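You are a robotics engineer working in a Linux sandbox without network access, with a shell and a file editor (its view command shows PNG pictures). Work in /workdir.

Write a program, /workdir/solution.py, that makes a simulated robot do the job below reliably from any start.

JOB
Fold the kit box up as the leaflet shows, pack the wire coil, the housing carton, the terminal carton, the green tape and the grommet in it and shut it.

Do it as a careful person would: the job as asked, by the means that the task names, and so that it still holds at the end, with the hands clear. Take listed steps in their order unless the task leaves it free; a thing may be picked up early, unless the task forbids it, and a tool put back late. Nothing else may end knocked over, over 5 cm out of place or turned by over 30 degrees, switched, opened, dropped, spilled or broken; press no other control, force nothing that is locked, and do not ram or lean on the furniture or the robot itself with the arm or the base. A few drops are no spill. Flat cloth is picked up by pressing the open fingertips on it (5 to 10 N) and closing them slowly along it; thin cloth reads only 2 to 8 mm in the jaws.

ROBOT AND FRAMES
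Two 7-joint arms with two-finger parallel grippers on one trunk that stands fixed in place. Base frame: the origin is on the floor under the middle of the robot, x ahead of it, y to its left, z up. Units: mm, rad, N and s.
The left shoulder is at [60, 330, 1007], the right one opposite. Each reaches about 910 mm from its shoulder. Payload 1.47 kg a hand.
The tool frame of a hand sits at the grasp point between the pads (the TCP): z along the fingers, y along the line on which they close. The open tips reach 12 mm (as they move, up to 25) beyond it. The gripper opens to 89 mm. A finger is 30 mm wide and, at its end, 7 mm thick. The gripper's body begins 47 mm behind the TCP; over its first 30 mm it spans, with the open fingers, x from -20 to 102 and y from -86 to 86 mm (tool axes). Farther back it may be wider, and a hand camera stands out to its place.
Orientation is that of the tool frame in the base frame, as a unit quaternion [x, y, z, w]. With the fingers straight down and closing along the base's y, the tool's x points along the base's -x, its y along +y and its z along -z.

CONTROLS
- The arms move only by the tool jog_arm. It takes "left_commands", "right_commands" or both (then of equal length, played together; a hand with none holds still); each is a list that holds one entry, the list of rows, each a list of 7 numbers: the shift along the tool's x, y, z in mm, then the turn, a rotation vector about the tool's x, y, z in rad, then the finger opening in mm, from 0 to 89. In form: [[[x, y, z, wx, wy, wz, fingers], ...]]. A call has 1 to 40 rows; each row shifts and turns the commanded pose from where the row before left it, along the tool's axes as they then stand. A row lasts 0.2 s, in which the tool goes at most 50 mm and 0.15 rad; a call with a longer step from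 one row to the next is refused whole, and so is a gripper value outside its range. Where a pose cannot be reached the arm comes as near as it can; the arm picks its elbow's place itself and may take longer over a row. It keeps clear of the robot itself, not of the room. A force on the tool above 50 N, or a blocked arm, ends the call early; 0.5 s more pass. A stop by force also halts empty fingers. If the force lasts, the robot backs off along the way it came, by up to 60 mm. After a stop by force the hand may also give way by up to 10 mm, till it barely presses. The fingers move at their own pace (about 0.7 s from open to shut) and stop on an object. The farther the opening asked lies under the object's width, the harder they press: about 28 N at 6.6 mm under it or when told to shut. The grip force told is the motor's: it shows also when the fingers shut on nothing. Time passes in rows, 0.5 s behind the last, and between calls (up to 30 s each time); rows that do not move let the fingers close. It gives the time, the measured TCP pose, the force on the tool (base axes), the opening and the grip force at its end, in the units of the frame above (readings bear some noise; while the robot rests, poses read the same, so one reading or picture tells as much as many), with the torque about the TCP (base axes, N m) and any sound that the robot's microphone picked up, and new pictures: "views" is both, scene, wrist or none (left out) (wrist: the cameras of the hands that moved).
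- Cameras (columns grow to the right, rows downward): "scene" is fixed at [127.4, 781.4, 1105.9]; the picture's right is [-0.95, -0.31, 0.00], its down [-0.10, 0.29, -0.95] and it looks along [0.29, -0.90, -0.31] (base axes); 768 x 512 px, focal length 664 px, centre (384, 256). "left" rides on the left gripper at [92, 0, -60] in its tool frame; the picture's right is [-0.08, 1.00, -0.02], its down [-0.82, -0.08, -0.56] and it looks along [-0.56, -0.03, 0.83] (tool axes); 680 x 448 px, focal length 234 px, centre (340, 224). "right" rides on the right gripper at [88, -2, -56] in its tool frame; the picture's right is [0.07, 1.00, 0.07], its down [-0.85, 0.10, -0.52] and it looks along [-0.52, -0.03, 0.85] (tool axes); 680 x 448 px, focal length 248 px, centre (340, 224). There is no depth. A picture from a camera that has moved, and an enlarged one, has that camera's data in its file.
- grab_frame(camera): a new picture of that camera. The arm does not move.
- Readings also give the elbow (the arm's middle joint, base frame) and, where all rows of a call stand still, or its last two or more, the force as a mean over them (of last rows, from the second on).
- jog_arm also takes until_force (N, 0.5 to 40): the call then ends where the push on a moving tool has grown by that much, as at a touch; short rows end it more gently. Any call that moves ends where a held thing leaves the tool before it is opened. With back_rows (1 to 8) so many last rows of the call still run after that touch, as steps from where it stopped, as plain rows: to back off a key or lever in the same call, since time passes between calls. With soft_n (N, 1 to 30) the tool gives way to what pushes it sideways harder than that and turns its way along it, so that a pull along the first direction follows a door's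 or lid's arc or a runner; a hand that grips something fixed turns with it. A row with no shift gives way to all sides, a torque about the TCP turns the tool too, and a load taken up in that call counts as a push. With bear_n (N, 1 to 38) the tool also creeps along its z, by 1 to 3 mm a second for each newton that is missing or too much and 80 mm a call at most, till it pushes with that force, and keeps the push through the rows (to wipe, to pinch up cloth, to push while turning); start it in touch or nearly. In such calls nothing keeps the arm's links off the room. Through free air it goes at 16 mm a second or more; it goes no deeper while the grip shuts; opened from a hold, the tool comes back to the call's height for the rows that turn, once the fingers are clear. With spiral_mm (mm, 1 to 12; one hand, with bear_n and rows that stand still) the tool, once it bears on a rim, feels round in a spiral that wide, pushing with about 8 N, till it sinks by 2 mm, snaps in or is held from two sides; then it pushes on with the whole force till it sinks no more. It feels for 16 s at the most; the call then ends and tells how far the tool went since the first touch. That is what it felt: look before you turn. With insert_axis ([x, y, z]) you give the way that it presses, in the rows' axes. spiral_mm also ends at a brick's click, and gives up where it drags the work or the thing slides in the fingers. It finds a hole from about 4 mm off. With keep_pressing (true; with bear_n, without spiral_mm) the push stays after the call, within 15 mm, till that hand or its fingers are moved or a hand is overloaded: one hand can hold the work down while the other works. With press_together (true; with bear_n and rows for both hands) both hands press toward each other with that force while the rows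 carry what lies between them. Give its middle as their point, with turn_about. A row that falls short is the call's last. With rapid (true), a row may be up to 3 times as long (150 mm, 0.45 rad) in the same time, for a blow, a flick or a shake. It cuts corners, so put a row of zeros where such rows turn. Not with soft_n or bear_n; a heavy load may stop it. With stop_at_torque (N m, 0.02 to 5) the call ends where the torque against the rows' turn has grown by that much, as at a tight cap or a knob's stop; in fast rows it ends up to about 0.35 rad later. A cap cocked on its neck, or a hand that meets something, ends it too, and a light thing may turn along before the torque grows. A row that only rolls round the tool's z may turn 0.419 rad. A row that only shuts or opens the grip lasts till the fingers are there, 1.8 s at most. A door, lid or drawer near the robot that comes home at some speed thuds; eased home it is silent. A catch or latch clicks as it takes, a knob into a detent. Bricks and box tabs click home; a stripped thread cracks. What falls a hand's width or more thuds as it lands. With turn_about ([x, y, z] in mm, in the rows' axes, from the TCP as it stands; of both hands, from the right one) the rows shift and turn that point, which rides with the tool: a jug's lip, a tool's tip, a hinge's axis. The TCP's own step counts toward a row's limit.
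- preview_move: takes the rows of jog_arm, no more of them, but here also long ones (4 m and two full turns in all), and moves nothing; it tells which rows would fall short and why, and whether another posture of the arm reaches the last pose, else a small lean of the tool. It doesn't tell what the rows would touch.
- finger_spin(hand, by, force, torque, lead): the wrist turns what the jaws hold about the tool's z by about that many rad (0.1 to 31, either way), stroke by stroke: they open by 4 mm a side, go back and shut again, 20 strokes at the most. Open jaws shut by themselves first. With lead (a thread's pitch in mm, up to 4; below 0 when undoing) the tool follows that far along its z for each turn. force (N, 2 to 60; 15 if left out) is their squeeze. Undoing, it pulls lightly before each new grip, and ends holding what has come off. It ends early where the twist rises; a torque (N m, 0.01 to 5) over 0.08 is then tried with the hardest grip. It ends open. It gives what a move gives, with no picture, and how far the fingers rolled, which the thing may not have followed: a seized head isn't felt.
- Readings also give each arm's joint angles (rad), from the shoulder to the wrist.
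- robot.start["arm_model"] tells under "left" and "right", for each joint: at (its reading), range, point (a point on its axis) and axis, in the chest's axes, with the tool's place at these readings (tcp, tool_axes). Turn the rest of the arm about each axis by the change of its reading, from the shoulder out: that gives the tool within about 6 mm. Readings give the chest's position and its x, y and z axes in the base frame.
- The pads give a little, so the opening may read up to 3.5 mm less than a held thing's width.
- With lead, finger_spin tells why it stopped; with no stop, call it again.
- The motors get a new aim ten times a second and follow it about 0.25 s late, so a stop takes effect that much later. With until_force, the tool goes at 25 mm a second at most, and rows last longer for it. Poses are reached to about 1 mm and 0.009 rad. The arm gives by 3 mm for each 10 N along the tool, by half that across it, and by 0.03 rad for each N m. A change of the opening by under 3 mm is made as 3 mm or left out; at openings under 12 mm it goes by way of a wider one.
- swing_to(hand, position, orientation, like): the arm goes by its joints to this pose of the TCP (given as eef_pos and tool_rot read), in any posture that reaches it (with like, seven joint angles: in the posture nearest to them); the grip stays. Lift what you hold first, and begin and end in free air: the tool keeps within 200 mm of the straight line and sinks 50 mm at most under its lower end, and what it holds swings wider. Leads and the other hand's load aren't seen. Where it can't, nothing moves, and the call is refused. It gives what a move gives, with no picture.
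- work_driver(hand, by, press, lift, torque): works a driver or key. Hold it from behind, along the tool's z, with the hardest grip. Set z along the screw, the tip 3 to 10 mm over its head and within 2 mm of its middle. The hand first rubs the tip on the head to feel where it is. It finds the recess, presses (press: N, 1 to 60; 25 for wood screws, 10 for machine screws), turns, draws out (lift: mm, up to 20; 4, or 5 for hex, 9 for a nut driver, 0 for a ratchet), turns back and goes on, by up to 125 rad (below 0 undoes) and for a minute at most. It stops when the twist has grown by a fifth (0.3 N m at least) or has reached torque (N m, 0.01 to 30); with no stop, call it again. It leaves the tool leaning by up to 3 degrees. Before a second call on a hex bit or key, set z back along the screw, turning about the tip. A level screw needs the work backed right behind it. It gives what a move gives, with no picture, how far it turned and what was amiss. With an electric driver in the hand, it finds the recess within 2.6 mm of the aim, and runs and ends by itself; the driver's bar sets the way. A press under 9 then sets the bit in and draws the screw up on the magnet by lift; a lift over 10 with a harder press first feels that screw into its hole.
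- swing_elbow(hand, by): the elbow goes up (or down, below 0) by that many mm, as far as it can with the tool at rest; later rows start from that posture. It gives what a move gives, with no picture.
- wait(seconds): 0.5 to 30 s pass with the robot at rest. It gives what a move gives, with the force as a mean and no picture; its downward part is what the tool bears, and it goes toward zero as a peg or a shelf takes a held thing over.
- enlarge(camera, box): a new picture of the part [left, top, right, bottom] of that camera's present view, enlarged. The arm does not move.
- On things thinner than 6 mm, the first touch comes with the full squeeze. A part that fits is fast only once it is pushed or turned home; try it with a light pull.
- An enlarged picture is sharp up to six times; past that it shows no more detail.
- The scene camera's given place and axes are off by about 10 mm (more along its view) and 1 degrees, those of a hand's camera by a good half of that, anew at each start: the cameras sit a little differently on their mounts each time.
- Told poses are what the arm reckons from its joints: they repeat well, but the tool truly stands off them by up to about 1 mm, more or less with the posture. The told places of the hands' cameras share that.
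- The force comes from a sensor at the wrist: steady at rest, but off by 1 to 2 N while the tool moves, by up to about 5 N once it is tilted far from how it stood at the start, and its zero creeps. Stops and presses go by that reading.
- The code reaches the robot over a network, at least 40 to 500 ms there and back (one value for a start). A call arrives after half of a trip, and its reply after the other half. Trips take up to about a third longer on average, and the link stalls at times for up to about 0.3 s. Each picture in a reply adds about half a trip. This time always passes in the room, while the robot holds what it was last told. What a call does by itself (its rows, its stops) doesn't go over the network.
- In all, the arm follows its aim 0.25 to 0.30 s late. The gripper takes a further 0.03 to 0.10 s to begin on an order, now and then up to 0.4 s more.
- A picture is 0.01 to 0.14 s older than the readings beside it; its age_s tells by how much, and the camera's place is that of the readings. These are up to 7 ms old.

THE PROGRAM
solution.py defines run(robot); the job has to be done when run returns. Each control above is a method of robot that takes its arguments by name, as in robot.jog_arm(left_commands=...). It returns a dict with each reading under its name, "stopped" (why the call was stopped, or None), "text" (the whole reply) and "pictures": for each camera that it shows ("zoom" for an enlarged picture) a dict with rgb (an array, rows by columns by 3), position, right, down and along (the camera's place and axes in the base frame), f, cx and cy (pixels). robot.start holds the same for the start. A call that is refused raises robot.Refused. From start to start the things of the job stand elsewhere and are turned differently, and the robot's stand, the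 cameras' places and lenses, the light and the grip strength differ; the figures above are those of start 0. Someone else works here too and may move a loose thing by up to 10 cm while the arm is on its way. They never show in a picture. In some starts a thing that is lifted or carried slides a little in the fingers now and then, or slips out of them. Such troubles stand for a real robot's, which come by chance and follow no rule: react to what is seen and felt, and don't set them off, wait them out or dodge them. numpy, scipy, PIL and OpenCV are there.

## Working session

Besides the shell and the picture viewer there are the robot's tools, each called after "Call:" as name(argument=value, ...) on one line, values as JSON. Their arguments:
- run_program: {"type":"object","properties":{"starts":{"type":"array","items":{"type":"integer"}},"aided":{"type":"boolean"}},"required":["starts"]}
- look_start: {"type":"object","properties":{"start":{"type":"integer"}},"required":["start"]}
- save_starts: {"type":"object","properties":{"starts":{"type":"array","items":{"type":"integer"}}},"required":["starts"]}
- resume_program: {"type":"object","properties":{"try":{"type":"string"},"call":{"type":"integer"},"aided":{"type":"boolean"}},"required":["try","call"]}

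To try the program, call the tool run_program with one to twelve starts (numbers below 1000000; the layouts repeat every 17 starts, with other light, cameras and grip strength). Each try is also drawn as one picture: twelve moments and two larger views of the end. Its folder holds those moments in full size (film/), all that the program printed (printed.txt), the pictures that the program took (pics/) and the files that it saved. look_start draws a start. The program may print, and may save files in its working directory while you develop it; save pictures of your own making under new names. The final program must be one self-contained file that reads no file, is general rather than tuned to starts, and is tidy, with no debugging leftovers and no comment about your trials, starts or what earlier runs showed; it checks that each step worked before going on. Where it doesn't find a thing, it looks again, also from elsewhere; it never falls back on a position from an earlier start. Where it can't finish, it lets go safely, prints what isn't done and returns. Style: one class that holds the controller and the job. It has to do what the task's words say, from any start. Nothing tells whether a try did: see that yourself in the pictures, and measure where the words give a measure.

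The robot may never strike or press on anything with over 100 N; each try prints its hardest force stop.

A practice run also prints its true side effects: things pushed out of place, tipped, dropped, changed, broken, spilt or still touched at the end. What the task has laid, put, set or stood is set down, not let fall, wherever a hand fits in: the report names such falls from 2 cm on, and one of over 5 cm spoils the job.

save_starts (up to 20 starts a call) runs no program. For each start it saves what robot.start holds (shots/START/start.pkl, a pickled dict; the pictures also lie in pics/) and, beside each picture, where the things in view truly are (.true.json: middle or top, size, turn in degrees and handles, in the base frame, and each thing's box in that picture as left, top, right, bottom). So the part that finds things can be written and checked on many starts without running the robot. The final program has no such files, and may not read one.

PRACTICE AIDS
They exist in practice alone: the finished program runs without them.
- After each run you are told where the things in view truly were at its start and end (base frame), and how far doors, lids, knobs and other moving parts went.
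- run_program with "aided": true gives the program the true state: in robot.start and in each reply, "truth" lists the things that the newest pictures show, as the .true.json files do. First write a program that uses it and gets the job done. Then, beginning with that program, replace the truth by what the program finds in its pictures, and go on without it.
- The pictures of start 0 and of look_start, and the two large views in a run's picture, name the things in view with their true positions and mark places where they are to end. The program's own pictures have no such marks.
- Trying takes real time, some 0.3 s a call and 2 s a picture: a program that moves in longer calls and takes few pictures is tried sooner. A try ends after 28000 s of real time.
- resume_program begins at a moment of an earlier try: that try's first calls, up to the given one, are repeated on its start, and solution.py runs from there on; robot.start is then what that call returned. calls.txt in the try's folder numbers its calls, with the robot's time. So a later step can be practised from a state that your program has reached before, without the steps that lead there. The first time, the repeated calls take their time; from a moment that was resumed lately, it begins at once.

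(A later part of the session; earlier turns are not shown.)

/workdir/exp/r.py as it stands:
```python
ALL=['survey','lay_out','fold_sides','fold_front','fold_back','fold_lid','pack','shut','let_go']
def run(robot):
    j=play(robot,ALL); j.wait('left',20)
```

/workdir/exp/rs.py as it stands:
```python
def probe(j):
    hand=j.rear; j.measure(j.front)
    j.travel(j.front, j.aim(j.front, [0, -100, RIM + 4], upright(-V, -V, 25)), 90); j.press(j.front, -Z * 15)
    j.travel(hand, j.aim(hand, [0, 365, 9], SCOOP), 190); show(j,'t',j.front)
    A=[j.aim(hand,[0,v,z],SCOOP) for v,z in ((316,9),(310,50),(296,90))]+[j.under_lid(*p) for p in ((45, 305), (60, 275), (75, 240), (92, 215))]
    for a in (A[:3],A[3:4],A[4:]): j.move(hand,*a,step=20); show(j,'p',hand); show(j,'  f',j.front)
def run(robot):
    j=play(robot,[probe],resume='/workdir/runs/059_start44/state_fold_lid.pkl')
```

```bash
cd /workdir && cat mk.sh && wc -l src/*.py exp/h.py exp/r.py exp/rs.py && cat src/80_packing.py
```

```text
#!/bin/bash
cat /workdir/src/*.py "$@" > /workdir/solution.py; python3 -m py_compile /workdir/solution.py
   28 src/10_head.py
   33 src/12_things.py
  101 src/20_math.py
  174 src/22_pictures.py
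  205 src/30_motion.py
  175 src/40_sight.py
  115 src/50_handling.py
  115 src/60_layout.py
  265 src/70_folding.py
  108 src/80_packing.py
   88 exp/h.py
    3 exp/r.py
    8 exp/rs.py
 1418 total

    # ------------------------------------------------------------------ packing and shutting

    def slot(self, name):
        """A part's place in the box and its heading there, in the base frame."""
        u, v, angle = PARTS[name].slot
        return self.to_base([u, v, 0]), heading(self.frame @ level(angle))

    def misplaced(self, name):
        """About how far the outline of a part lies from its place in the box."""
        seen, (middle, angle) = self.parts[name], self.slot(name)
        return np.linalg.norm(seen.middle - middle) + ('carton' in name) * abs(wrap(seen.angle - angle, 180)) / 2

    def pack_part(self, name):
        """Brings a part to its place in the box, if need be by way of a free spot, until it is seen there."""
        for attempt in range(9):
            hand, view = self.inspect(name)
            if self.misplaced(name) < 80:
                self.locate(hand, view)
            if self.misplaced(name) < 4 + 1.5 * attempt:
                return
            grip, (middle, angle) = self.best_grip(hand, name, folded=True), self.slot(name)
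            if name != 'wire coil':
                angle = self.bearing(hand, middle) + wrap(angle - self.bearing(hand, middle), 180)
            if not grip.fits:
                middle, angle = self.free_spot(hand, name, self.origin, self.frame), heading(grip.R[:, 0])
            if not self.transfer(hand, name, grip, middle, angle - heading(grip.R[:, 0])):
                self.measure(hand)
        raise RuntimeError(f'the {name} did not get into the box')

    def pack(self):
        for name in [*PARTS] * 2:
            if self.misplaced(name) > 16:
                self.pack_part(name)

    def under_lid(self, angle, v):
        """The waypoint of a finger outside this point of the lid, which is in line with the back wall at this angle."""
        return self.aim(self.rear, lid_point(angle, 0, v, -12), SLANTED)

    def on_lid(self, angle):
        """The waypoint of a finger on the lid once that has turned by this angle on the upright back wall."""
        return self.aim(self.rear, V * BACK_CREASE + Z * RIM + turn(U, angle) @ [0, 12, 150], SLANTED)

    def stays_shut(self, hand):
        """Tells whether the lid keeps within the walls' outline, seen from above and then at a slant from behind."""
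        self.fit_outline([self.look_down(hand, self.origin)], (12, 6, 3, 2), trust=100)
        self.travel(hand, self.overhead(hand, self.to_base([40, 110, 240]), heading(self.frame[:, 0]), 15), 120)
        self.wait(hand, 5)
        return self.fit_outline([self.photo(hand)], (4, 2), trust=100)[0] > .75

    def shut_lid(self, v):
        """Swings the lid down, while a finger on the front wall at v holds the box and guides the flap in."""
        hand = self.rear
        self.travel(self.front, self.aim(self.front, [0, v, RIM + 4], upright(-V, -V, 25)), 90)
        self.press(self.front, -Z * 15)
        self.travel(hand, self.aim(hand, [0, 365, 9], SCOOP), 190)
        rise = [self.under_lid(*place) for place in ((45, 305), (60, 275), (75, 240), (92, 215))]
        self.move(hand, *(self.aim(hand, [0, v, z], SCOOP) for v, z in ((316, 9), (310, 50), (296, 90))), *rise, step=20)
        self.wait(hand, 8)
        self.move(hand, *map(self.on_lid, (2, 10, 20, 30)))
        free = self.try_move(hand, *map(self.on_lid, range(35, 86, 5)), until_force=10)
        if not free:
            self.move(hand, Aim(self.tcp(hand) + Z * 30), *map(self.on_lid, (30, 15, 0)), *rise[::-1], step=20)
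        self.release(self.front)
        self.move(self.front, Aim(self.tcp(self.front) - self.frame[:, 1] * 60))
        if not free:
            return False
        self.try_move(hand, self.on_lid(88), self.on_lid(97), until_force=7)
        self.park(self.front)
        self.wait(hand, 6)
        return self.stays_shut(hand)

    def shut(self):
        self.measure(self.front)
        if not any(map(self.shut_lid, (-100, -102, -98, -100))):
            raise RuntimeError('the lid did not shut')

    # ------------------------------------------------------------------ the job

    def let_go(self):
        """Sets down what a hand still carries, opens the fingers and takes the hands clear."""
        for hand in HANDS:
            with contextlib.suppress(RuntimeError, self.robot.Refused):
                self.release(hand)
                self.sync(hand)
                if self.holds(hand) and self.width(hand) > 13:
                    self.touch(hand, self.tip(hand)[2], step=5, force=3)
                self.move(hand, Aim(gap=self.width(hand) + 20), STAY)
        for hand in HANDS:
            with contextlib.suppress(RuntimeError, self.robot.Refused):
                self.park(hand)

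    def run(self):
        steps = {'finding the things': self.survey, 'laying the blank out': self.lay_out,
                 'folding the sides': self.fold_sides, 'folding the front': self.fold_front,
                 'folding the back': self.fold_back, 'folding the wings and the flap': self.fold_lid,
                 'packing the parts': self.pack, 'shutting the box': self.shut}
        for number, step in enumerate(steps.values()):
            try:
                step()
            except (RuntimeError, self.robot.Refused) as trouble:
                print(f'Stopped, because {trouble}. Not done: {", ".join(list(steps)[number:])}.')
                break
        self.let_go()


def run(robot):
    KitBoxJob(robot).run()
```

```bash
cd /workdir && cat src/10_head.py src/12_things.py src/20_math.py src/30_motion.py
```

```text
"""Folds the kit box as its leaflet shows, packs the five parts in it and shuts it.

Box frame: the origin lies on the table under the middle of the box's floor, v points to the
lid, u to the side wall that is farther from the robot, z up. The hand on the lid's side is the
"rear" hand, the other the "front" hand. Lengths are in mm, forces in N, angles in degrees.
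"""
import contextlib
import itertools
import re
from collections import namedtuple

import cv2
import numpy as np
from scipy import ndimage, optimize
from scipy.spatial.transform import Rotation

X, Y, Z = U, V, _ = np.eye(3)
HANDS = ('left', 'right')
SIDE = {'left': 1, 'right': -1}
OTHER = {'left': 'right', 'right': 'left'}
OPEN = 89
REACH = 690
ARM, WRIST_BEHIND, WRIST_ASIDE = 624, 247, 76
HAND_CORNERS = [(0, 86, -45), (112, 35, -80), (-57, 30, -100), (0, 55, -200)]

# One waypoint of a hand: TCP, tool axes, finger opening, longest row. None keeps what was.
Aim = namedtuple('Aim', 'p R gap step', defaults=(None,) * 4)
STAY = Aim()

# The blank: card thickness, creases and half of its outline, in the box frame.
CARD = 2.8
SIDE_CREASE, SIDE_EDGE, EAR_CREASE, WING_CREASE = 91.6, 142.7, 93.2, 86.8
FRONT_EDGE, FRONT_WALL, BACK_CREASE, FLAP_CREASE, FLAP_EDGE = -203, -93.5, 96.5, 330.3, 373.3
RIM = 52.7
HALF_BLANK = [(0, -203), (33, -203), (35, -206.5), (65, -206.5), (67, -203), (85.7, -203), (89, -156),
              (89, -152.7), (130.6, -152.7), (140.8, -132.5), (140.8, -94), (142.7, -92), (142.7, 92),
              (140.8, 94), (140.8, 132.5), (130.6, 152.7), (92, 152.7), (113, 171), (130, 199.5),
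              (130, 307), (88, 323.6), (82.2, 331), (70.5, 373.3), (0, 373.3)]
HALF_TRAY = [(0, -98.3), (92.2, -98.3), (92.2, 90)]

# The parts: colour, rough size, the heights of their widest outline and of the fingertips that take
# them, and their place in the box as (u, v, heading of the hand's camera while they are set down).
Part = namedtuple('Part', 'colour size widest grip_height slot')
PARTS = {'wire coil': Part('red', (79, 77, 17), 9, 2, (38, -38, 45)),
         'housing carton': Part('white', (70, 48, 30), 30, 6, (44, 47, 90)),
         'terminal carton': Part('yellow', (62, 42, 26), 26, 6, (-45, -48, 0)),
         'green tape': Part('green', (54, 54, 19), 19, 3, (-38, 11, 67)),
         'grommet': Part('black', (41, 41, 26), 6, 2, (-22, 64, 94))}

# What shows of the box from above: points of its edge on the table, their outward directions, its height there.
Outline = namedtuple('Outline', 'points outward height')
# An edge of the blank: a point of it, the directions outward and along it, and that of the lifting hand's camera.
Edge = namedtuple('Edge', 'point out along camera')
# A part as a picture shows it: how doubtful that is, its foot's middle, its outline's size and heading.
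Sighting = namedtuple('Sighting', 'doubt middle size angle')
# A way to take a part: its merit, the room left, whether it fits into the box, the place on the table,
# the tool axes, the opening, the part's width, and how much the fingers open to let go.
Grip = namedtuple('Grip', 'worth room fits spot R gap width play')

CELL = 5
GRID = np.stack(np.meshgrid(np.arange(0, 1100, CELL), np.arange(-950, 950, CELL), 0., indexing='ij'), -1)[:, :, 0]


def insist(failure, step, *arguments, tries=3):
    """Repeats a step until it tells that it worked."""
    if not any(step(*arguments) for _ in range(tries)):
        raise RuntimeError(failure)


def unit(v):
    return np.asarray(v, float) / np.linalg.norm(v)


def turn(axis, angle):
    return Rotation.from_rotvec(unit(axis) * np.radians(angle)).as_matrix()


def cos(angle):
    return np.cos(np.radians(angle))


def sin(angle):
    return np.sin(np.radians(angle))


def heading(v):
    return np.degrees(np.arctan2(v[1], v[0]))


def level(angle):
    """The horizontal direction with this heading."""
    return X * cos(angle) + Y * sin(angle)


def wrap(angle, period=360):
    return (angle + period / 2) % period - period / 2


def axes(fingers, camera):
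    """Tool axes with the fingers along one direction and the camera toward another."""
    z = unit(fingers)
    x = unit(camera - z * (camera @ z))
    return np.column_stack([x, np.cross(z, x), z])


def upright(camera, toward=X, lean=0):
    """Tool axes with the fingers down and the wrist leaning toward a direction."""
    return axes(-Z * cos(lean) - toward * sin(lean), camera)


DOWN, SCOOP, SLANTED = upright(U), upright(U, V, 45), upright(-V, V, 45)


def tip_length(gap):
    """How far the fingertips reach beyond the TCP at this opening."""
    return np.interp(gap, [0, 20, 45, 60, 75, 89], [24, 25, 23.5, 21.3, 17.5, 12.2])


def forward(arm, q):
    """TCP, tool axes and Jacobian (mm and rad for each rad) of an arm at joint angles q."""
    R, t, points, spindles = np.eye(3), np.zeros(3), [], []
    turns = Rotation.from_rotvec(arm['axis'] * (q - arm['at'])[:, None]).as_matrix()
    for M, point, axis in zip(turns, arm['point'], arm['axis']):
        points.append(R @ point + t)
        spindles.append(R @ axis)
        t, R = t + R @ (point - M @ point), R @ M
    tcp = R @ arm['tcp'] + t
    return tcp, R @ arm['tool_axes'], np.hstack([np.cross(spindles, tcp - points), spindles]).T


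def inverse(arm, q, p, R, rounds=4):
    """Joint angles near q for a pose; the wrist's roll is left without limits."""
    q = np.array(q, float)
    scale = np.array([300., 300, 300, 1, 1, 1])
    for _ in range(rounds):
        tcp, tool, J = forward(arm, q)
        J = J / scale[:, None]
        error = np.r_[p - tcp, Rotation.from_matrix(R @ tool.T).as_rotvec()] / scale
        change = J.T @ np.linalg.solve(J @ J.T + 1e-3 * np.eye(6), error)
        q += change / max(1, abs(change).max() / .4)
    return q


def lid_point(angle, u, v, inward=0):
    """Where a point of the flat lid is in the box frame once the back wall has turned by this angle."""
    return V * BACK_CREASE + Z * CARD / 2 + turn(U, angle) @ [u, v - BACK_CREASE, inward]


def tilted(angle, point):
    """Where a point of the box is once the box is lifted by its front wall and tilted by this angle."""
    return V * FRONT_WALL + Z * angle * .6 + turn(U, angle) @ (point - V * FRONT_WALL)


def slab_distance(points, half_width, first, last):
    """The level distance of box frame points from a rectangle that lies along v; below zero inside."""
    d = np.stack([abs(points[..., 0]) - half_width, abs(points[..., 1] - (first + last) / 2) - (last - first) / 2])
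    return np.hypot(*np.maximum(d, 0)) + np.minimum(d.max(0), 0)


def flat_distance(points):
    """The level distance of box frame points from the flat blank."""
    return np.min([slab_distance(points, *slab) for slab in ((143, -153, 153), (88, -207, 373), (130, 175, 315))], 0)


class KitBoxJob:
    def __init__(self, robot):
        self.robot = robot
        self.now = dict(robot.start)
        self.gap = dict.fromkeys(HANDS, OPEN)
        self.sent, self.arm, self.mount, self.press_axis = {}, {}, {}, {}
        self.lens_error = {hand: np.zeros(14) for hand in HANDS}
        chest = np.array(robot.start['chest position'])
        for hand in HANDS:
            self.sync(hand)
            arm = {key: np.array(value, float) for key, value in robot.start['arm_model'][hand].items()}
            arm.update(point=arm['point'] + chest, tcp=arm['tcp'] + chest, tool_axes=arm['tool_axes'].T)
            self.arm[hand] = arm
            self.mount[hand] = self.tool(hand).T @ (robot.start['pictures'][hand]['position'] - self.tcp(hand))
        self.set_pose([0, 0, 740], Y)
        self.outline = BLANK
        self.inland = self.room = np.full(GRID.shape[:2], 1000.)
        self.bare = self.card_tint = None
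        self.parts, self.folded = {}, False

    # ------------------------------------------------------------------ readings

    def tcp(self, hand):
        return np.array(self.now[hand + '_eef_pos'], float)

    def tool(self, hand):
        return Rotation.from_quat(self.now[hand + '_tool_rot']).as_matrix()

    def width(self, hand):
        return self.now[hand + '_gripper_width']

    def force(self, hand):
        return np.array(self.now[hand + '_ft_force'], float)

    def torque(self, hand):
        return np.array(self.now[hand + '_ft_torque'], float)

    def joints(self, hand):
        return np.array(self.now[hand + '_joint angles'], float)

    def shoulder(self, hand):
        return self.arm[hand]['point'][0]

    def side(self, hand):
        """The direction along v, in the box frame, toward this hand's own side."""
        return V if hand == self.rear else -V

    def tip(self, hand):
        """The point between the fingertips, in the box frame."""
        return self.to_box(self.tcp(hand) + self.tool(hand)[:, 2] * tip_length(self.width(hand)))

    def to_base(self, points):
        return self.origin + np.asarray(points, float) @ self.frame.T

    def to_box(self, points):
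        return (points - self.origin) @ self.frame

    def jacobian(self, hand, point):
        """How a point that rides on the hand shifts and turns with each joint."""
        J = forward(self.arm[hand], self.joints(hand))[2]
        return np.vstack([J[:3] + np.cross(J[3:].T, point - self.tcp(hand)).T, J[3:]])

    def give(self, hand):
        """How far the fingertips yield to a force, in mm for each N."""
        R = self.tool(hand)
        J = self.jacobian(hand, self.tcp(hand) + R[:, 2] * tip_length(0))[:3]
        return J @ np.diag([1.1] * 4 + [1.5] * 3) @ J.T / 1e6 + R @ np.diag([.13, .13, .26]) @ R.T

    # ------------------------------------------------------------------ motion

    def sync(self, *hands):
        self.sent.update({hand: (self.tcp(hand), self.tool(hand)) for hand in hands})

    def aim(self, hand, tip, R=DOWN, gap=0, step=None, load=(0, 0, 0)):
        """The waypoint for fingertips that bear a load at this place with these tool axes, all in the box frame."""
        tip, R = self.to_base(tip), axes(self.frame @ R[:, 2], self.frame @ R[:, 0])
        return Aim(tip - R[:, 2] * tip_length(gap) - self.give(hand) @ self.frame @ load, R, gap, step)

    def eased(self, hand, p, R):
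        """The pose, leaning about the fingertips toward the shoulder as far as the arm's length calls for."""
        wrist = p - R[:, 2] * WRIST_BEHIND - self.shoulder(hand)
        spindle = np.cross(R[:, 2], wrist)
        excess = np.hypot(wrist @ R[:, 2], np.linalg.norm(spindle) - WRIST_ASIDE) - ARM
        leaning = turn(spindle, max(0, excess) / 4.2) @ R
        return p + (R - leaning)[:, 2] * tip_length(0), leaning

    def path(self, hand, aims, step, swing):
        """One pose for each row through the waypoints, rolling the way that the wrist allows."""
        (p, R), gap, q, poses = self.sent[hand], self.gap[hand], self.joints(hand), []
        arm = self.arm[hand]
        for aim in aims:
            goal, Q = p if aim.p is None else aim.p, R if aim.R is None else aim.R
            if aim.p is not None:
                goal, Q = self.eased(hand, goal, Q)
            gap = gap if aim.gap is None else aim.gap
            quat = Rotation.from_matrix(R.T @ Q).as_quat()
            roll = wrap(2 * np.degrees(np.arctan2(quat[2], quat[3])))
            lean = Rotation.from_matrix(R.T @ Q @ turn(Z, -roll)).as_rotvec()
            options = []
            for roll in (roll, roll - np.copysign(360, roll)):
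                n = int(np.ceil(max(.5, np.linalg.norm(goal - p) / (aim.step or step),
                                    np.hypot(np.linalg.norm(lean), np.radians(roll)) / swing)))
                leg = [Aim(p + (goal - p) * t, R @ Rotation.from_rotvec(lean * t).as_matrix() @ turn(Z, roll * t), gap)
                       for t in np.arange(1, n + 1) / n]
                end = q
                for pose in leg[2::3] + leg[-1:]:
                    end = inverse(arm, end, pose.p, pose.R, 3)
                options.append((abs(end[6]), leg, end))
                if abs(end[6]) < np.pi or n < 3:
                    break
            _, leg, q = min(options, key=lambda option: option[0])
            poses += leg
            p, R = goal, Q
        return poses

    def move_both(self, plans, step=45, swing=.14, **options):
        """Plays waypoints for one or both hands; tells whether they ran to their end.

        Card that springs off shut fingers ends a call like a lost load, so that stop is passed over.
        """
        paths = {hand: self.path(hand, aims, step, swing) for hand, aims in plans.items()}
        length, done = max(map(len, paths.values())), 0
        while done < length:
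            rows = {}
            for hand, path in paths.items():
                part = (path + path[-1:] * (length - len(path)))[done:done + 36]
                part = self.path(hand, part[:1], 49, .149) + part[1:]
                rows[hand + '_commands'] = [[
                    [*map(float, R.T @ (b.p - p)), *map(float, Rotation.from_matrix(R.T @ b.R).as_rotvec()),
                     float(np.clip(b.gap, 0, OPEN))] for (p, R, *_), b in zip([self.sent[hand]] + part, part)]]
                self.sent[hand], self.gap[hand] = part[-1][:2], part[-1].gap
            count = max(len(own) for own, in rows.values())
            for own, in rows.values():
                own += [[0] * 6 + own[-1][6:]] * (count - len(own))
            self.note(self.robot.jog_arm(**rows, **options))
            for hand in paths:
                lag = np.linalg.norm(self.tcp(hand) - self.sent[hand][0])
                if 'bear_n' in options:
                    self.sync(hand)
                elif lag > 6 + 1.2 * np.linalg.norm(self.force(hand)):
                    self.sync(hand)
                    self.now['stopped'] = f'the {hand} arm fell short by {lag:.0f} mm'
            let_go = re.search(r'row (\d+).*left the tool', self.now['stopped'] or '')
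            if self.now['stopped'] and not let_go:
                return False
            done += int(let_go[1]) if let_go else 36
        return True

    def note(self, reply):
        self.now.update({'heard': '', 'stopped': None, **reply})
        if self.now['stopped']:
            self.sync(*HANDS)

    def try_move(self, hand, *aims, **options):
        return self.move_both({hand: aims}, **options)

    def move(self, hand, *aims, **options):
        if not self.try_move(hand, *aims, **options):
            raise RuntimeError(f'a move was stopped: {self.now["stopped"]}')

    def wait(self, hand, seconds=.5):
        """Rests; returns the mean force on a hand, in the box frame."""
        self.note(self.robot.wait(seconds=seconds))
        return self.now.get(hand + '_mean force', self.force(hand)) @ self.frame

    def travel(self, hand, aim, height):
        """Goes up, across with the fingertips at least this high over the table, and down to the aim."""
        self.sync(hand)
        floor = [-np.inf, -np.inf, self.origin[2] + height + tip_length(0)]
        self.move(hand, Aim(np.maximum(self.tcp(hand), floor)), Aim(np.maximum(aim.p, floor), aim.R, aim.gap), aim)

    def touch(self, hand, depth, step=1.5, force=2):
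        """Goes down by up to this depth; tells whether the hand met something."""
        return not self.try_move(hand, Aim(self.sent[hand][0] - Z * depth), step=step, until_force=force)

    def park(self, *hands):
        """Puts the hands up beside the work, with the elbows over the shoulders."""
        for hand in hands:
            self.release(hand)
            place = np.array([480, 390 * SIDE[hand], self.origin[2] + 320])
            if np.linalg.norm(self.tcp(hand) - place) > 20:
                self.travel(hand, Aim(place, upright(X), OPEN), 220)
            q = self.joints(hand)
            if abs(q[2]) > .4:
                self.note(self.robot.swing_to(
                    hand=hand, position=self.now[hand + '_eef_pos'], orientation=self.now[hand + '_tool_rot'],
                    like=[float(angle) for angle in (q[0] + q[2], q[1], 0, q[3], 0, q[5], q[6])]))
                self.sync(hand)

    def reach(self, hand, points):
        return np.linalg.norm((points - self.shoulder(hand))[..., :2], axis=-1)

    def bearing(self, hand, point):
        return heading(point - self.shoulder(hand))

    def nearer(self, point):
        return min(HANDS, key=lambda hand: self.reach(hand, point))

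    def within(self, hand, point, nearest, farthest):
        """The point, drawn along its bearing into a range of distances from the shoulder."""
        reach = self.reach(hand, point)
        return point + level(self.bearing(hand, point)) * (np.clip(reach, nearest, farthest) - reach)
```

```bash
cd /workdir && cat exp/h.py exp/r.py exp/rs.py ed.py
```

```text
import pickle, traceback, time, os
np.set_printoptions(precision=1, suppress=True, linewidth=220)
SH={'left side':'LS','right side':'RS','left front ear':'lfe','right front ear':'rfe','left back ear':'lbe','right back ear':'rbe','front wall':'FW','wall top':'top','inner wall':'in','back wall':'BW','lid':'lid','lid flap':'flap','left lid wing':'lw','right lid wing':'rw'}
LOG=open('log.txt','w')
def log(*a): print(*a,file=LOG,flush=True)
class Spy:
    def __init__(s,r,n=0): s.r=r; s.n=n; s.start=r.start; s.Refused=r.Refused; s.T={}; s.live={}; s.ey=0; s.fmax=0; s.take(r.start)
    def take(s,r):
        if 'truth' in r: s.live={t['name']:t for t in r['truth']}; s.T.update(s.live)
        if 'right_elbow' in r: s.ey=min(s.ey,r['right_elbow'][1])
    def __getattr__(s,k):
        def f(**kw):
            s.kw=kw; s.n+=1; r=getattr(s.r,k)(**kw); s.take(r)
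            if r.get('stopped') and 'changed by as much' not in r['text'] or r.get('heard'): log('   !',s.n,r.get('stopped'),r.get('heard'))
            return r
        return f
def boxpose(L):
    t=L['kit box']; A=[(0,0)]; C=[t['centre'][:2]]
    for k,a in [('left side',(-91.6,0)),('right side',(91.6,0)),('back wall',(0,96.6)),('front wall',(0,-96.6))]:
        if 'kit box '+k in L: A.append(a); C.append(L['kit box '+k]['pivot'][:2])
    for k in ('lid','lid flap','inner wall'):
        if 'kit box '+k in L:
            c=np.array(L['kit box '+k]['centre'][:2]); A.append((0,(c-C[0])@turn(Z,t['yaw'])[:2,1])); C.append(c)
    A=np.array(A,float); C=np.array(C); a=A-A.mean(0); c=C-C.mean(0)
    yaw=np.degrees(np.arctan2((a[:,0]*c[:,1]-a[:,1]*c[:,0]).sum(),(a*c).sum())) if len(A)>1 else t['yaw']
    return np.array([*(C.mean(0)-turn(Z,yaw)[:2,:2]@A.mean(0)),0]),yaw
def show(j,tag,h=None):
    S=j.robot; last=j.__dict__.setdefault('last',{}); ch={k:v['now'] for k,v in sorted(S.live.items()) if 'now' in v and abs(v['now']-last.get(k,0))>1.5}; last.update(ch); t=S.live.get('kit box'); b=''
    if t:
        o,yaw=boxpose(S.live); e=np.array([*j.to_box(o)[:2],wrap(yaw+90-heading(j.frame[:,1]),180),t['tilt']])
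        if abs(e-last.get('box',9)).max()>.9: last['box']=e; b='box %.1f %.1f %.1f'%tuple(e[:3])+(' T%d'%t['tilt'] if t['tilt'] else '')
    log('%d t%.0f'%(S.n,j.now['time_s']),tag,*((h[0],'(%.1f %.1f %.1f)'%tuple(j.tip(h)),'F(%.1f %.1f %.1f)'%tuple(j.force(h)@j.frame),'w%.1f/%.0f'%(j.width(h),j.now[h+'_grip_force'])) if h else ()),' '.join('%s %.0f'%(SH[k[8:]],v) for k,v in ch.items()),b)
import sys
VERBOSE=set('press release catch_edge fold_side fold_ear raise_front roll_inner_wall pinch_front raise_back fold_wing fold_flap pinch_card shut_lid'.split())
_note=KitBoxJob.note
def note(j,r):
    _note(j,r); f=sys._getframe(1); h=None
    while f and f.f_code.co_name in('move_both','try_move','move','touch','g'):
        if 'plans' in f.f_locals: h=j.lasthand=list(f.f_locals['plans'])[-1]
        f=f.f_back
    if f.f_code.co_name=='shut_lid' and r.get('stopped'): log('    stop:',r['stopped'][:150],j.force('left'),j.force('right'))
    if f.f_code.co_name in VERBOSE: show(j,'    '+f.f_code.co_name,h or j.__dict__.get('lasthand'))
KitBoxJob.note=note
def trace(name,extra=None,when=None):
    f=getattr(KitBoxJob,name)
    def g(j,*a,**k):
        r=f(j,*a,**k); h=a[0] if a and isinstance(a[0],str) and a[0] in HANDS else None
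        if when and not when(*a): return r
        show(j,'  '+name+' '+' '.join(x for x in a if isinstance(x,str) and x not in HANDS)+(' '+str(extra(j,r,*a,**k)) if extra else ''),h); return r
    setattr(KitBoxJob,name,g)
def parterr(j,n):
    t=j.robot.T.get(n); s=j.parts.get(n)
    return s and '%s %s d%.1f'%(s.middle[:2].round(),np.array(s.size).round(),s.doubt)+(' err %s %s'%((s.middle-t['centre'])[:2],'T%d'%t['tilt'] if t.get('tilt') else '') if t else '')
trace('fit_outline',lambda j,r,*a,**k:'%.2f'%r[0])
trace('inspect',lambda j,r,n:parterr(j,n)); trace('seek'); trace('drag')
trace('take',lambda j,r,h,n,g:'%s room%.0f w%.1f'%(r,g.room,g.width)); trace('set_down',lambda j,r,h,tcp,*a:'%s dz%.1f'%(r,j.tcp(h)[2]-tcp[2])); trace('transfer',lambda j,r,h,n,*a:'%s %s'%(r,parterr(j,n)))
trace('work_pose',lambda j,r:'%s %.0f -> %s %.0f strain %.0f'%(j.origin,heading(j.frame[:,1])-90,r[0],heading(r[1][:,1])-90,j.strain(r[0][None],r[1])[0]))
trace('survey',lambda j,r:'dz %.1f '%(j.origin[2]-j.robot.T.get('kit box',{}).get('foot_top_z',[0])[0])+' | '.join(parterr(j,n) or '-' for n in PARTS))
trace('wait',lambda j,r,h,*a:'%.2f %.2f %.2f'%tuple(r),lambda h,s=0:s>.6); trace('pack_part',lambda j,r,n:'%.1f %s'%(j.misplaced(n),j.to_box(np.array(j.robot.T.get(n,{}).get('centre',[0,0,0])))))
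_mb=KitBoxJob.move_both
def move_both(j,plans,*a,**k):
    r=_mb(j,plans,*a,**k)
    if not r and 'arm fell short' in j.now['stopped']: log('   ! short',j.robot.n,j.now['stopped'],j.now['text'].split('time_s')[0][:200].replace('\n',' '))
    return r
KitBoxJob.move_both=move_both
VIEWS=[]
_photo=KitBoxJob.photo
def photo(j,h):
    v=_photo(j,h); VIEWS.append(dict({k:x for k,x in v.items() if k!='clear'},n=j.robot.n,truth=dict(j.robot.live),origin=j.origin.copy(),frame=j.frame.copy(),outline=tuple(j.outline))); return v
KitBoxJob.photo=photo
def play(robot,steps,resume=None):
    S=Spy(robot)
    if resume:
        j=KitBoxJob.__new__(KitBoxJob); d=pickle.load(open(resume,'rb')); S.n=d.pop('n'); S.T=dict(d.pop('T'),**S.T); j.__dict__.update(d,robot=S,outline=Outline(*d['outline']),parts={k:Sighting(*v) for k,v in d['parts'].items()}); j.note(robot.start)
    else: j=KitBoxJob(S)
    done=[]
    try:
        for s in steps:
            (getattr(j,s) if isinstance(s,str) else lambda:s(j))(); name=s if isinstance(s,str) else s.__name__
            show(j,'== '+name); done.append('%s:%d'%(name,S.n))
            pickle.dump(dict(j.__dict__,robot=None,outline=tuple(j.outline),n=S.n,T=S.T,parts={k:tuple(v) for k,v in j.parts.items()},now={k:v for k,v in j.now.items() if k!='pictures'}),open('state_%s.pkl'%name,'wb'))
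    except Exception as e:
        log(traceback.format_exc()); print('FAILED',S.n,repr(e)[:200],[f.name for f in traceback.extract_tb(e.__traceback__)][1:])
        log(j.now.get('text','').split('time_s')[0], [l for l in j.now.get('text','').split('\n') if 'short' in l or 'reach' in l])
        for h in HANDS: show(j,'fail',h); log(j.joints(h))
    pickle.dump(VIEWS,open('views.pkl','wb')); print(*done,'elbow %.0f'%S.ey); return j
ALL=['survey','lay_out','fold_sides','fold_front','fold_back','fold_lid','pack','shut','let_go']
def run(robot):
    j=play(robot,ALL); j.wait('left',20)
def probe(j):
    hand=j.rear; j.measure(j.front)
    j.travel(j.front, j.aim(j.front, [0, -100, RIM + 4], upright(-V, -V, 25)), 90); j.press(j.front, -Z * 15)
    j.travel(hand, j.aim(hand, [0, 365, 9], SCOOP), 190); show(j,'t',j.front)
    A=[j.aim(hand,[0,v,z],SCOOP) for v,z in ((316,9),(310,50),(296,90))]+[j.under_lid(*p) for p in ((45, 305), (60, 275), (75, 240), (92, 215))]
    for a in (A[:3],A[3:4],A[4:]): j.move(hand,*a,step=20); show(j,'p',hand); show(j,'  f',j.front)
def run(robot):
    j=play(robot,[probe],resume='/workdir/runs/059_start44/state_fold_lid.pkl')
def sub(f,a,b):
    f='/workdir/'+f; s=open(f).read(); assert s.count(a)==1,(f,a,s.count(a)); open(f,'w').write(s.replace(a,b))
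def method(f,name,new):
    import re
    f='/workdir/'+f; s=open(f).read(); m=re.search(r'^( *)def %s\(.*?(?=^\1def |^\1# -----|^(?=\S)(?!def %s)|\Z)'%(name,name),s,re.S|re.M); assert m,name
    old=m.group(0); tail=old[len(old.rstrip('\n')):]
    open(f,'w').write(s[:m.start()]+(new.strip('\n')+tail if new else '')+s[m.end():])
```

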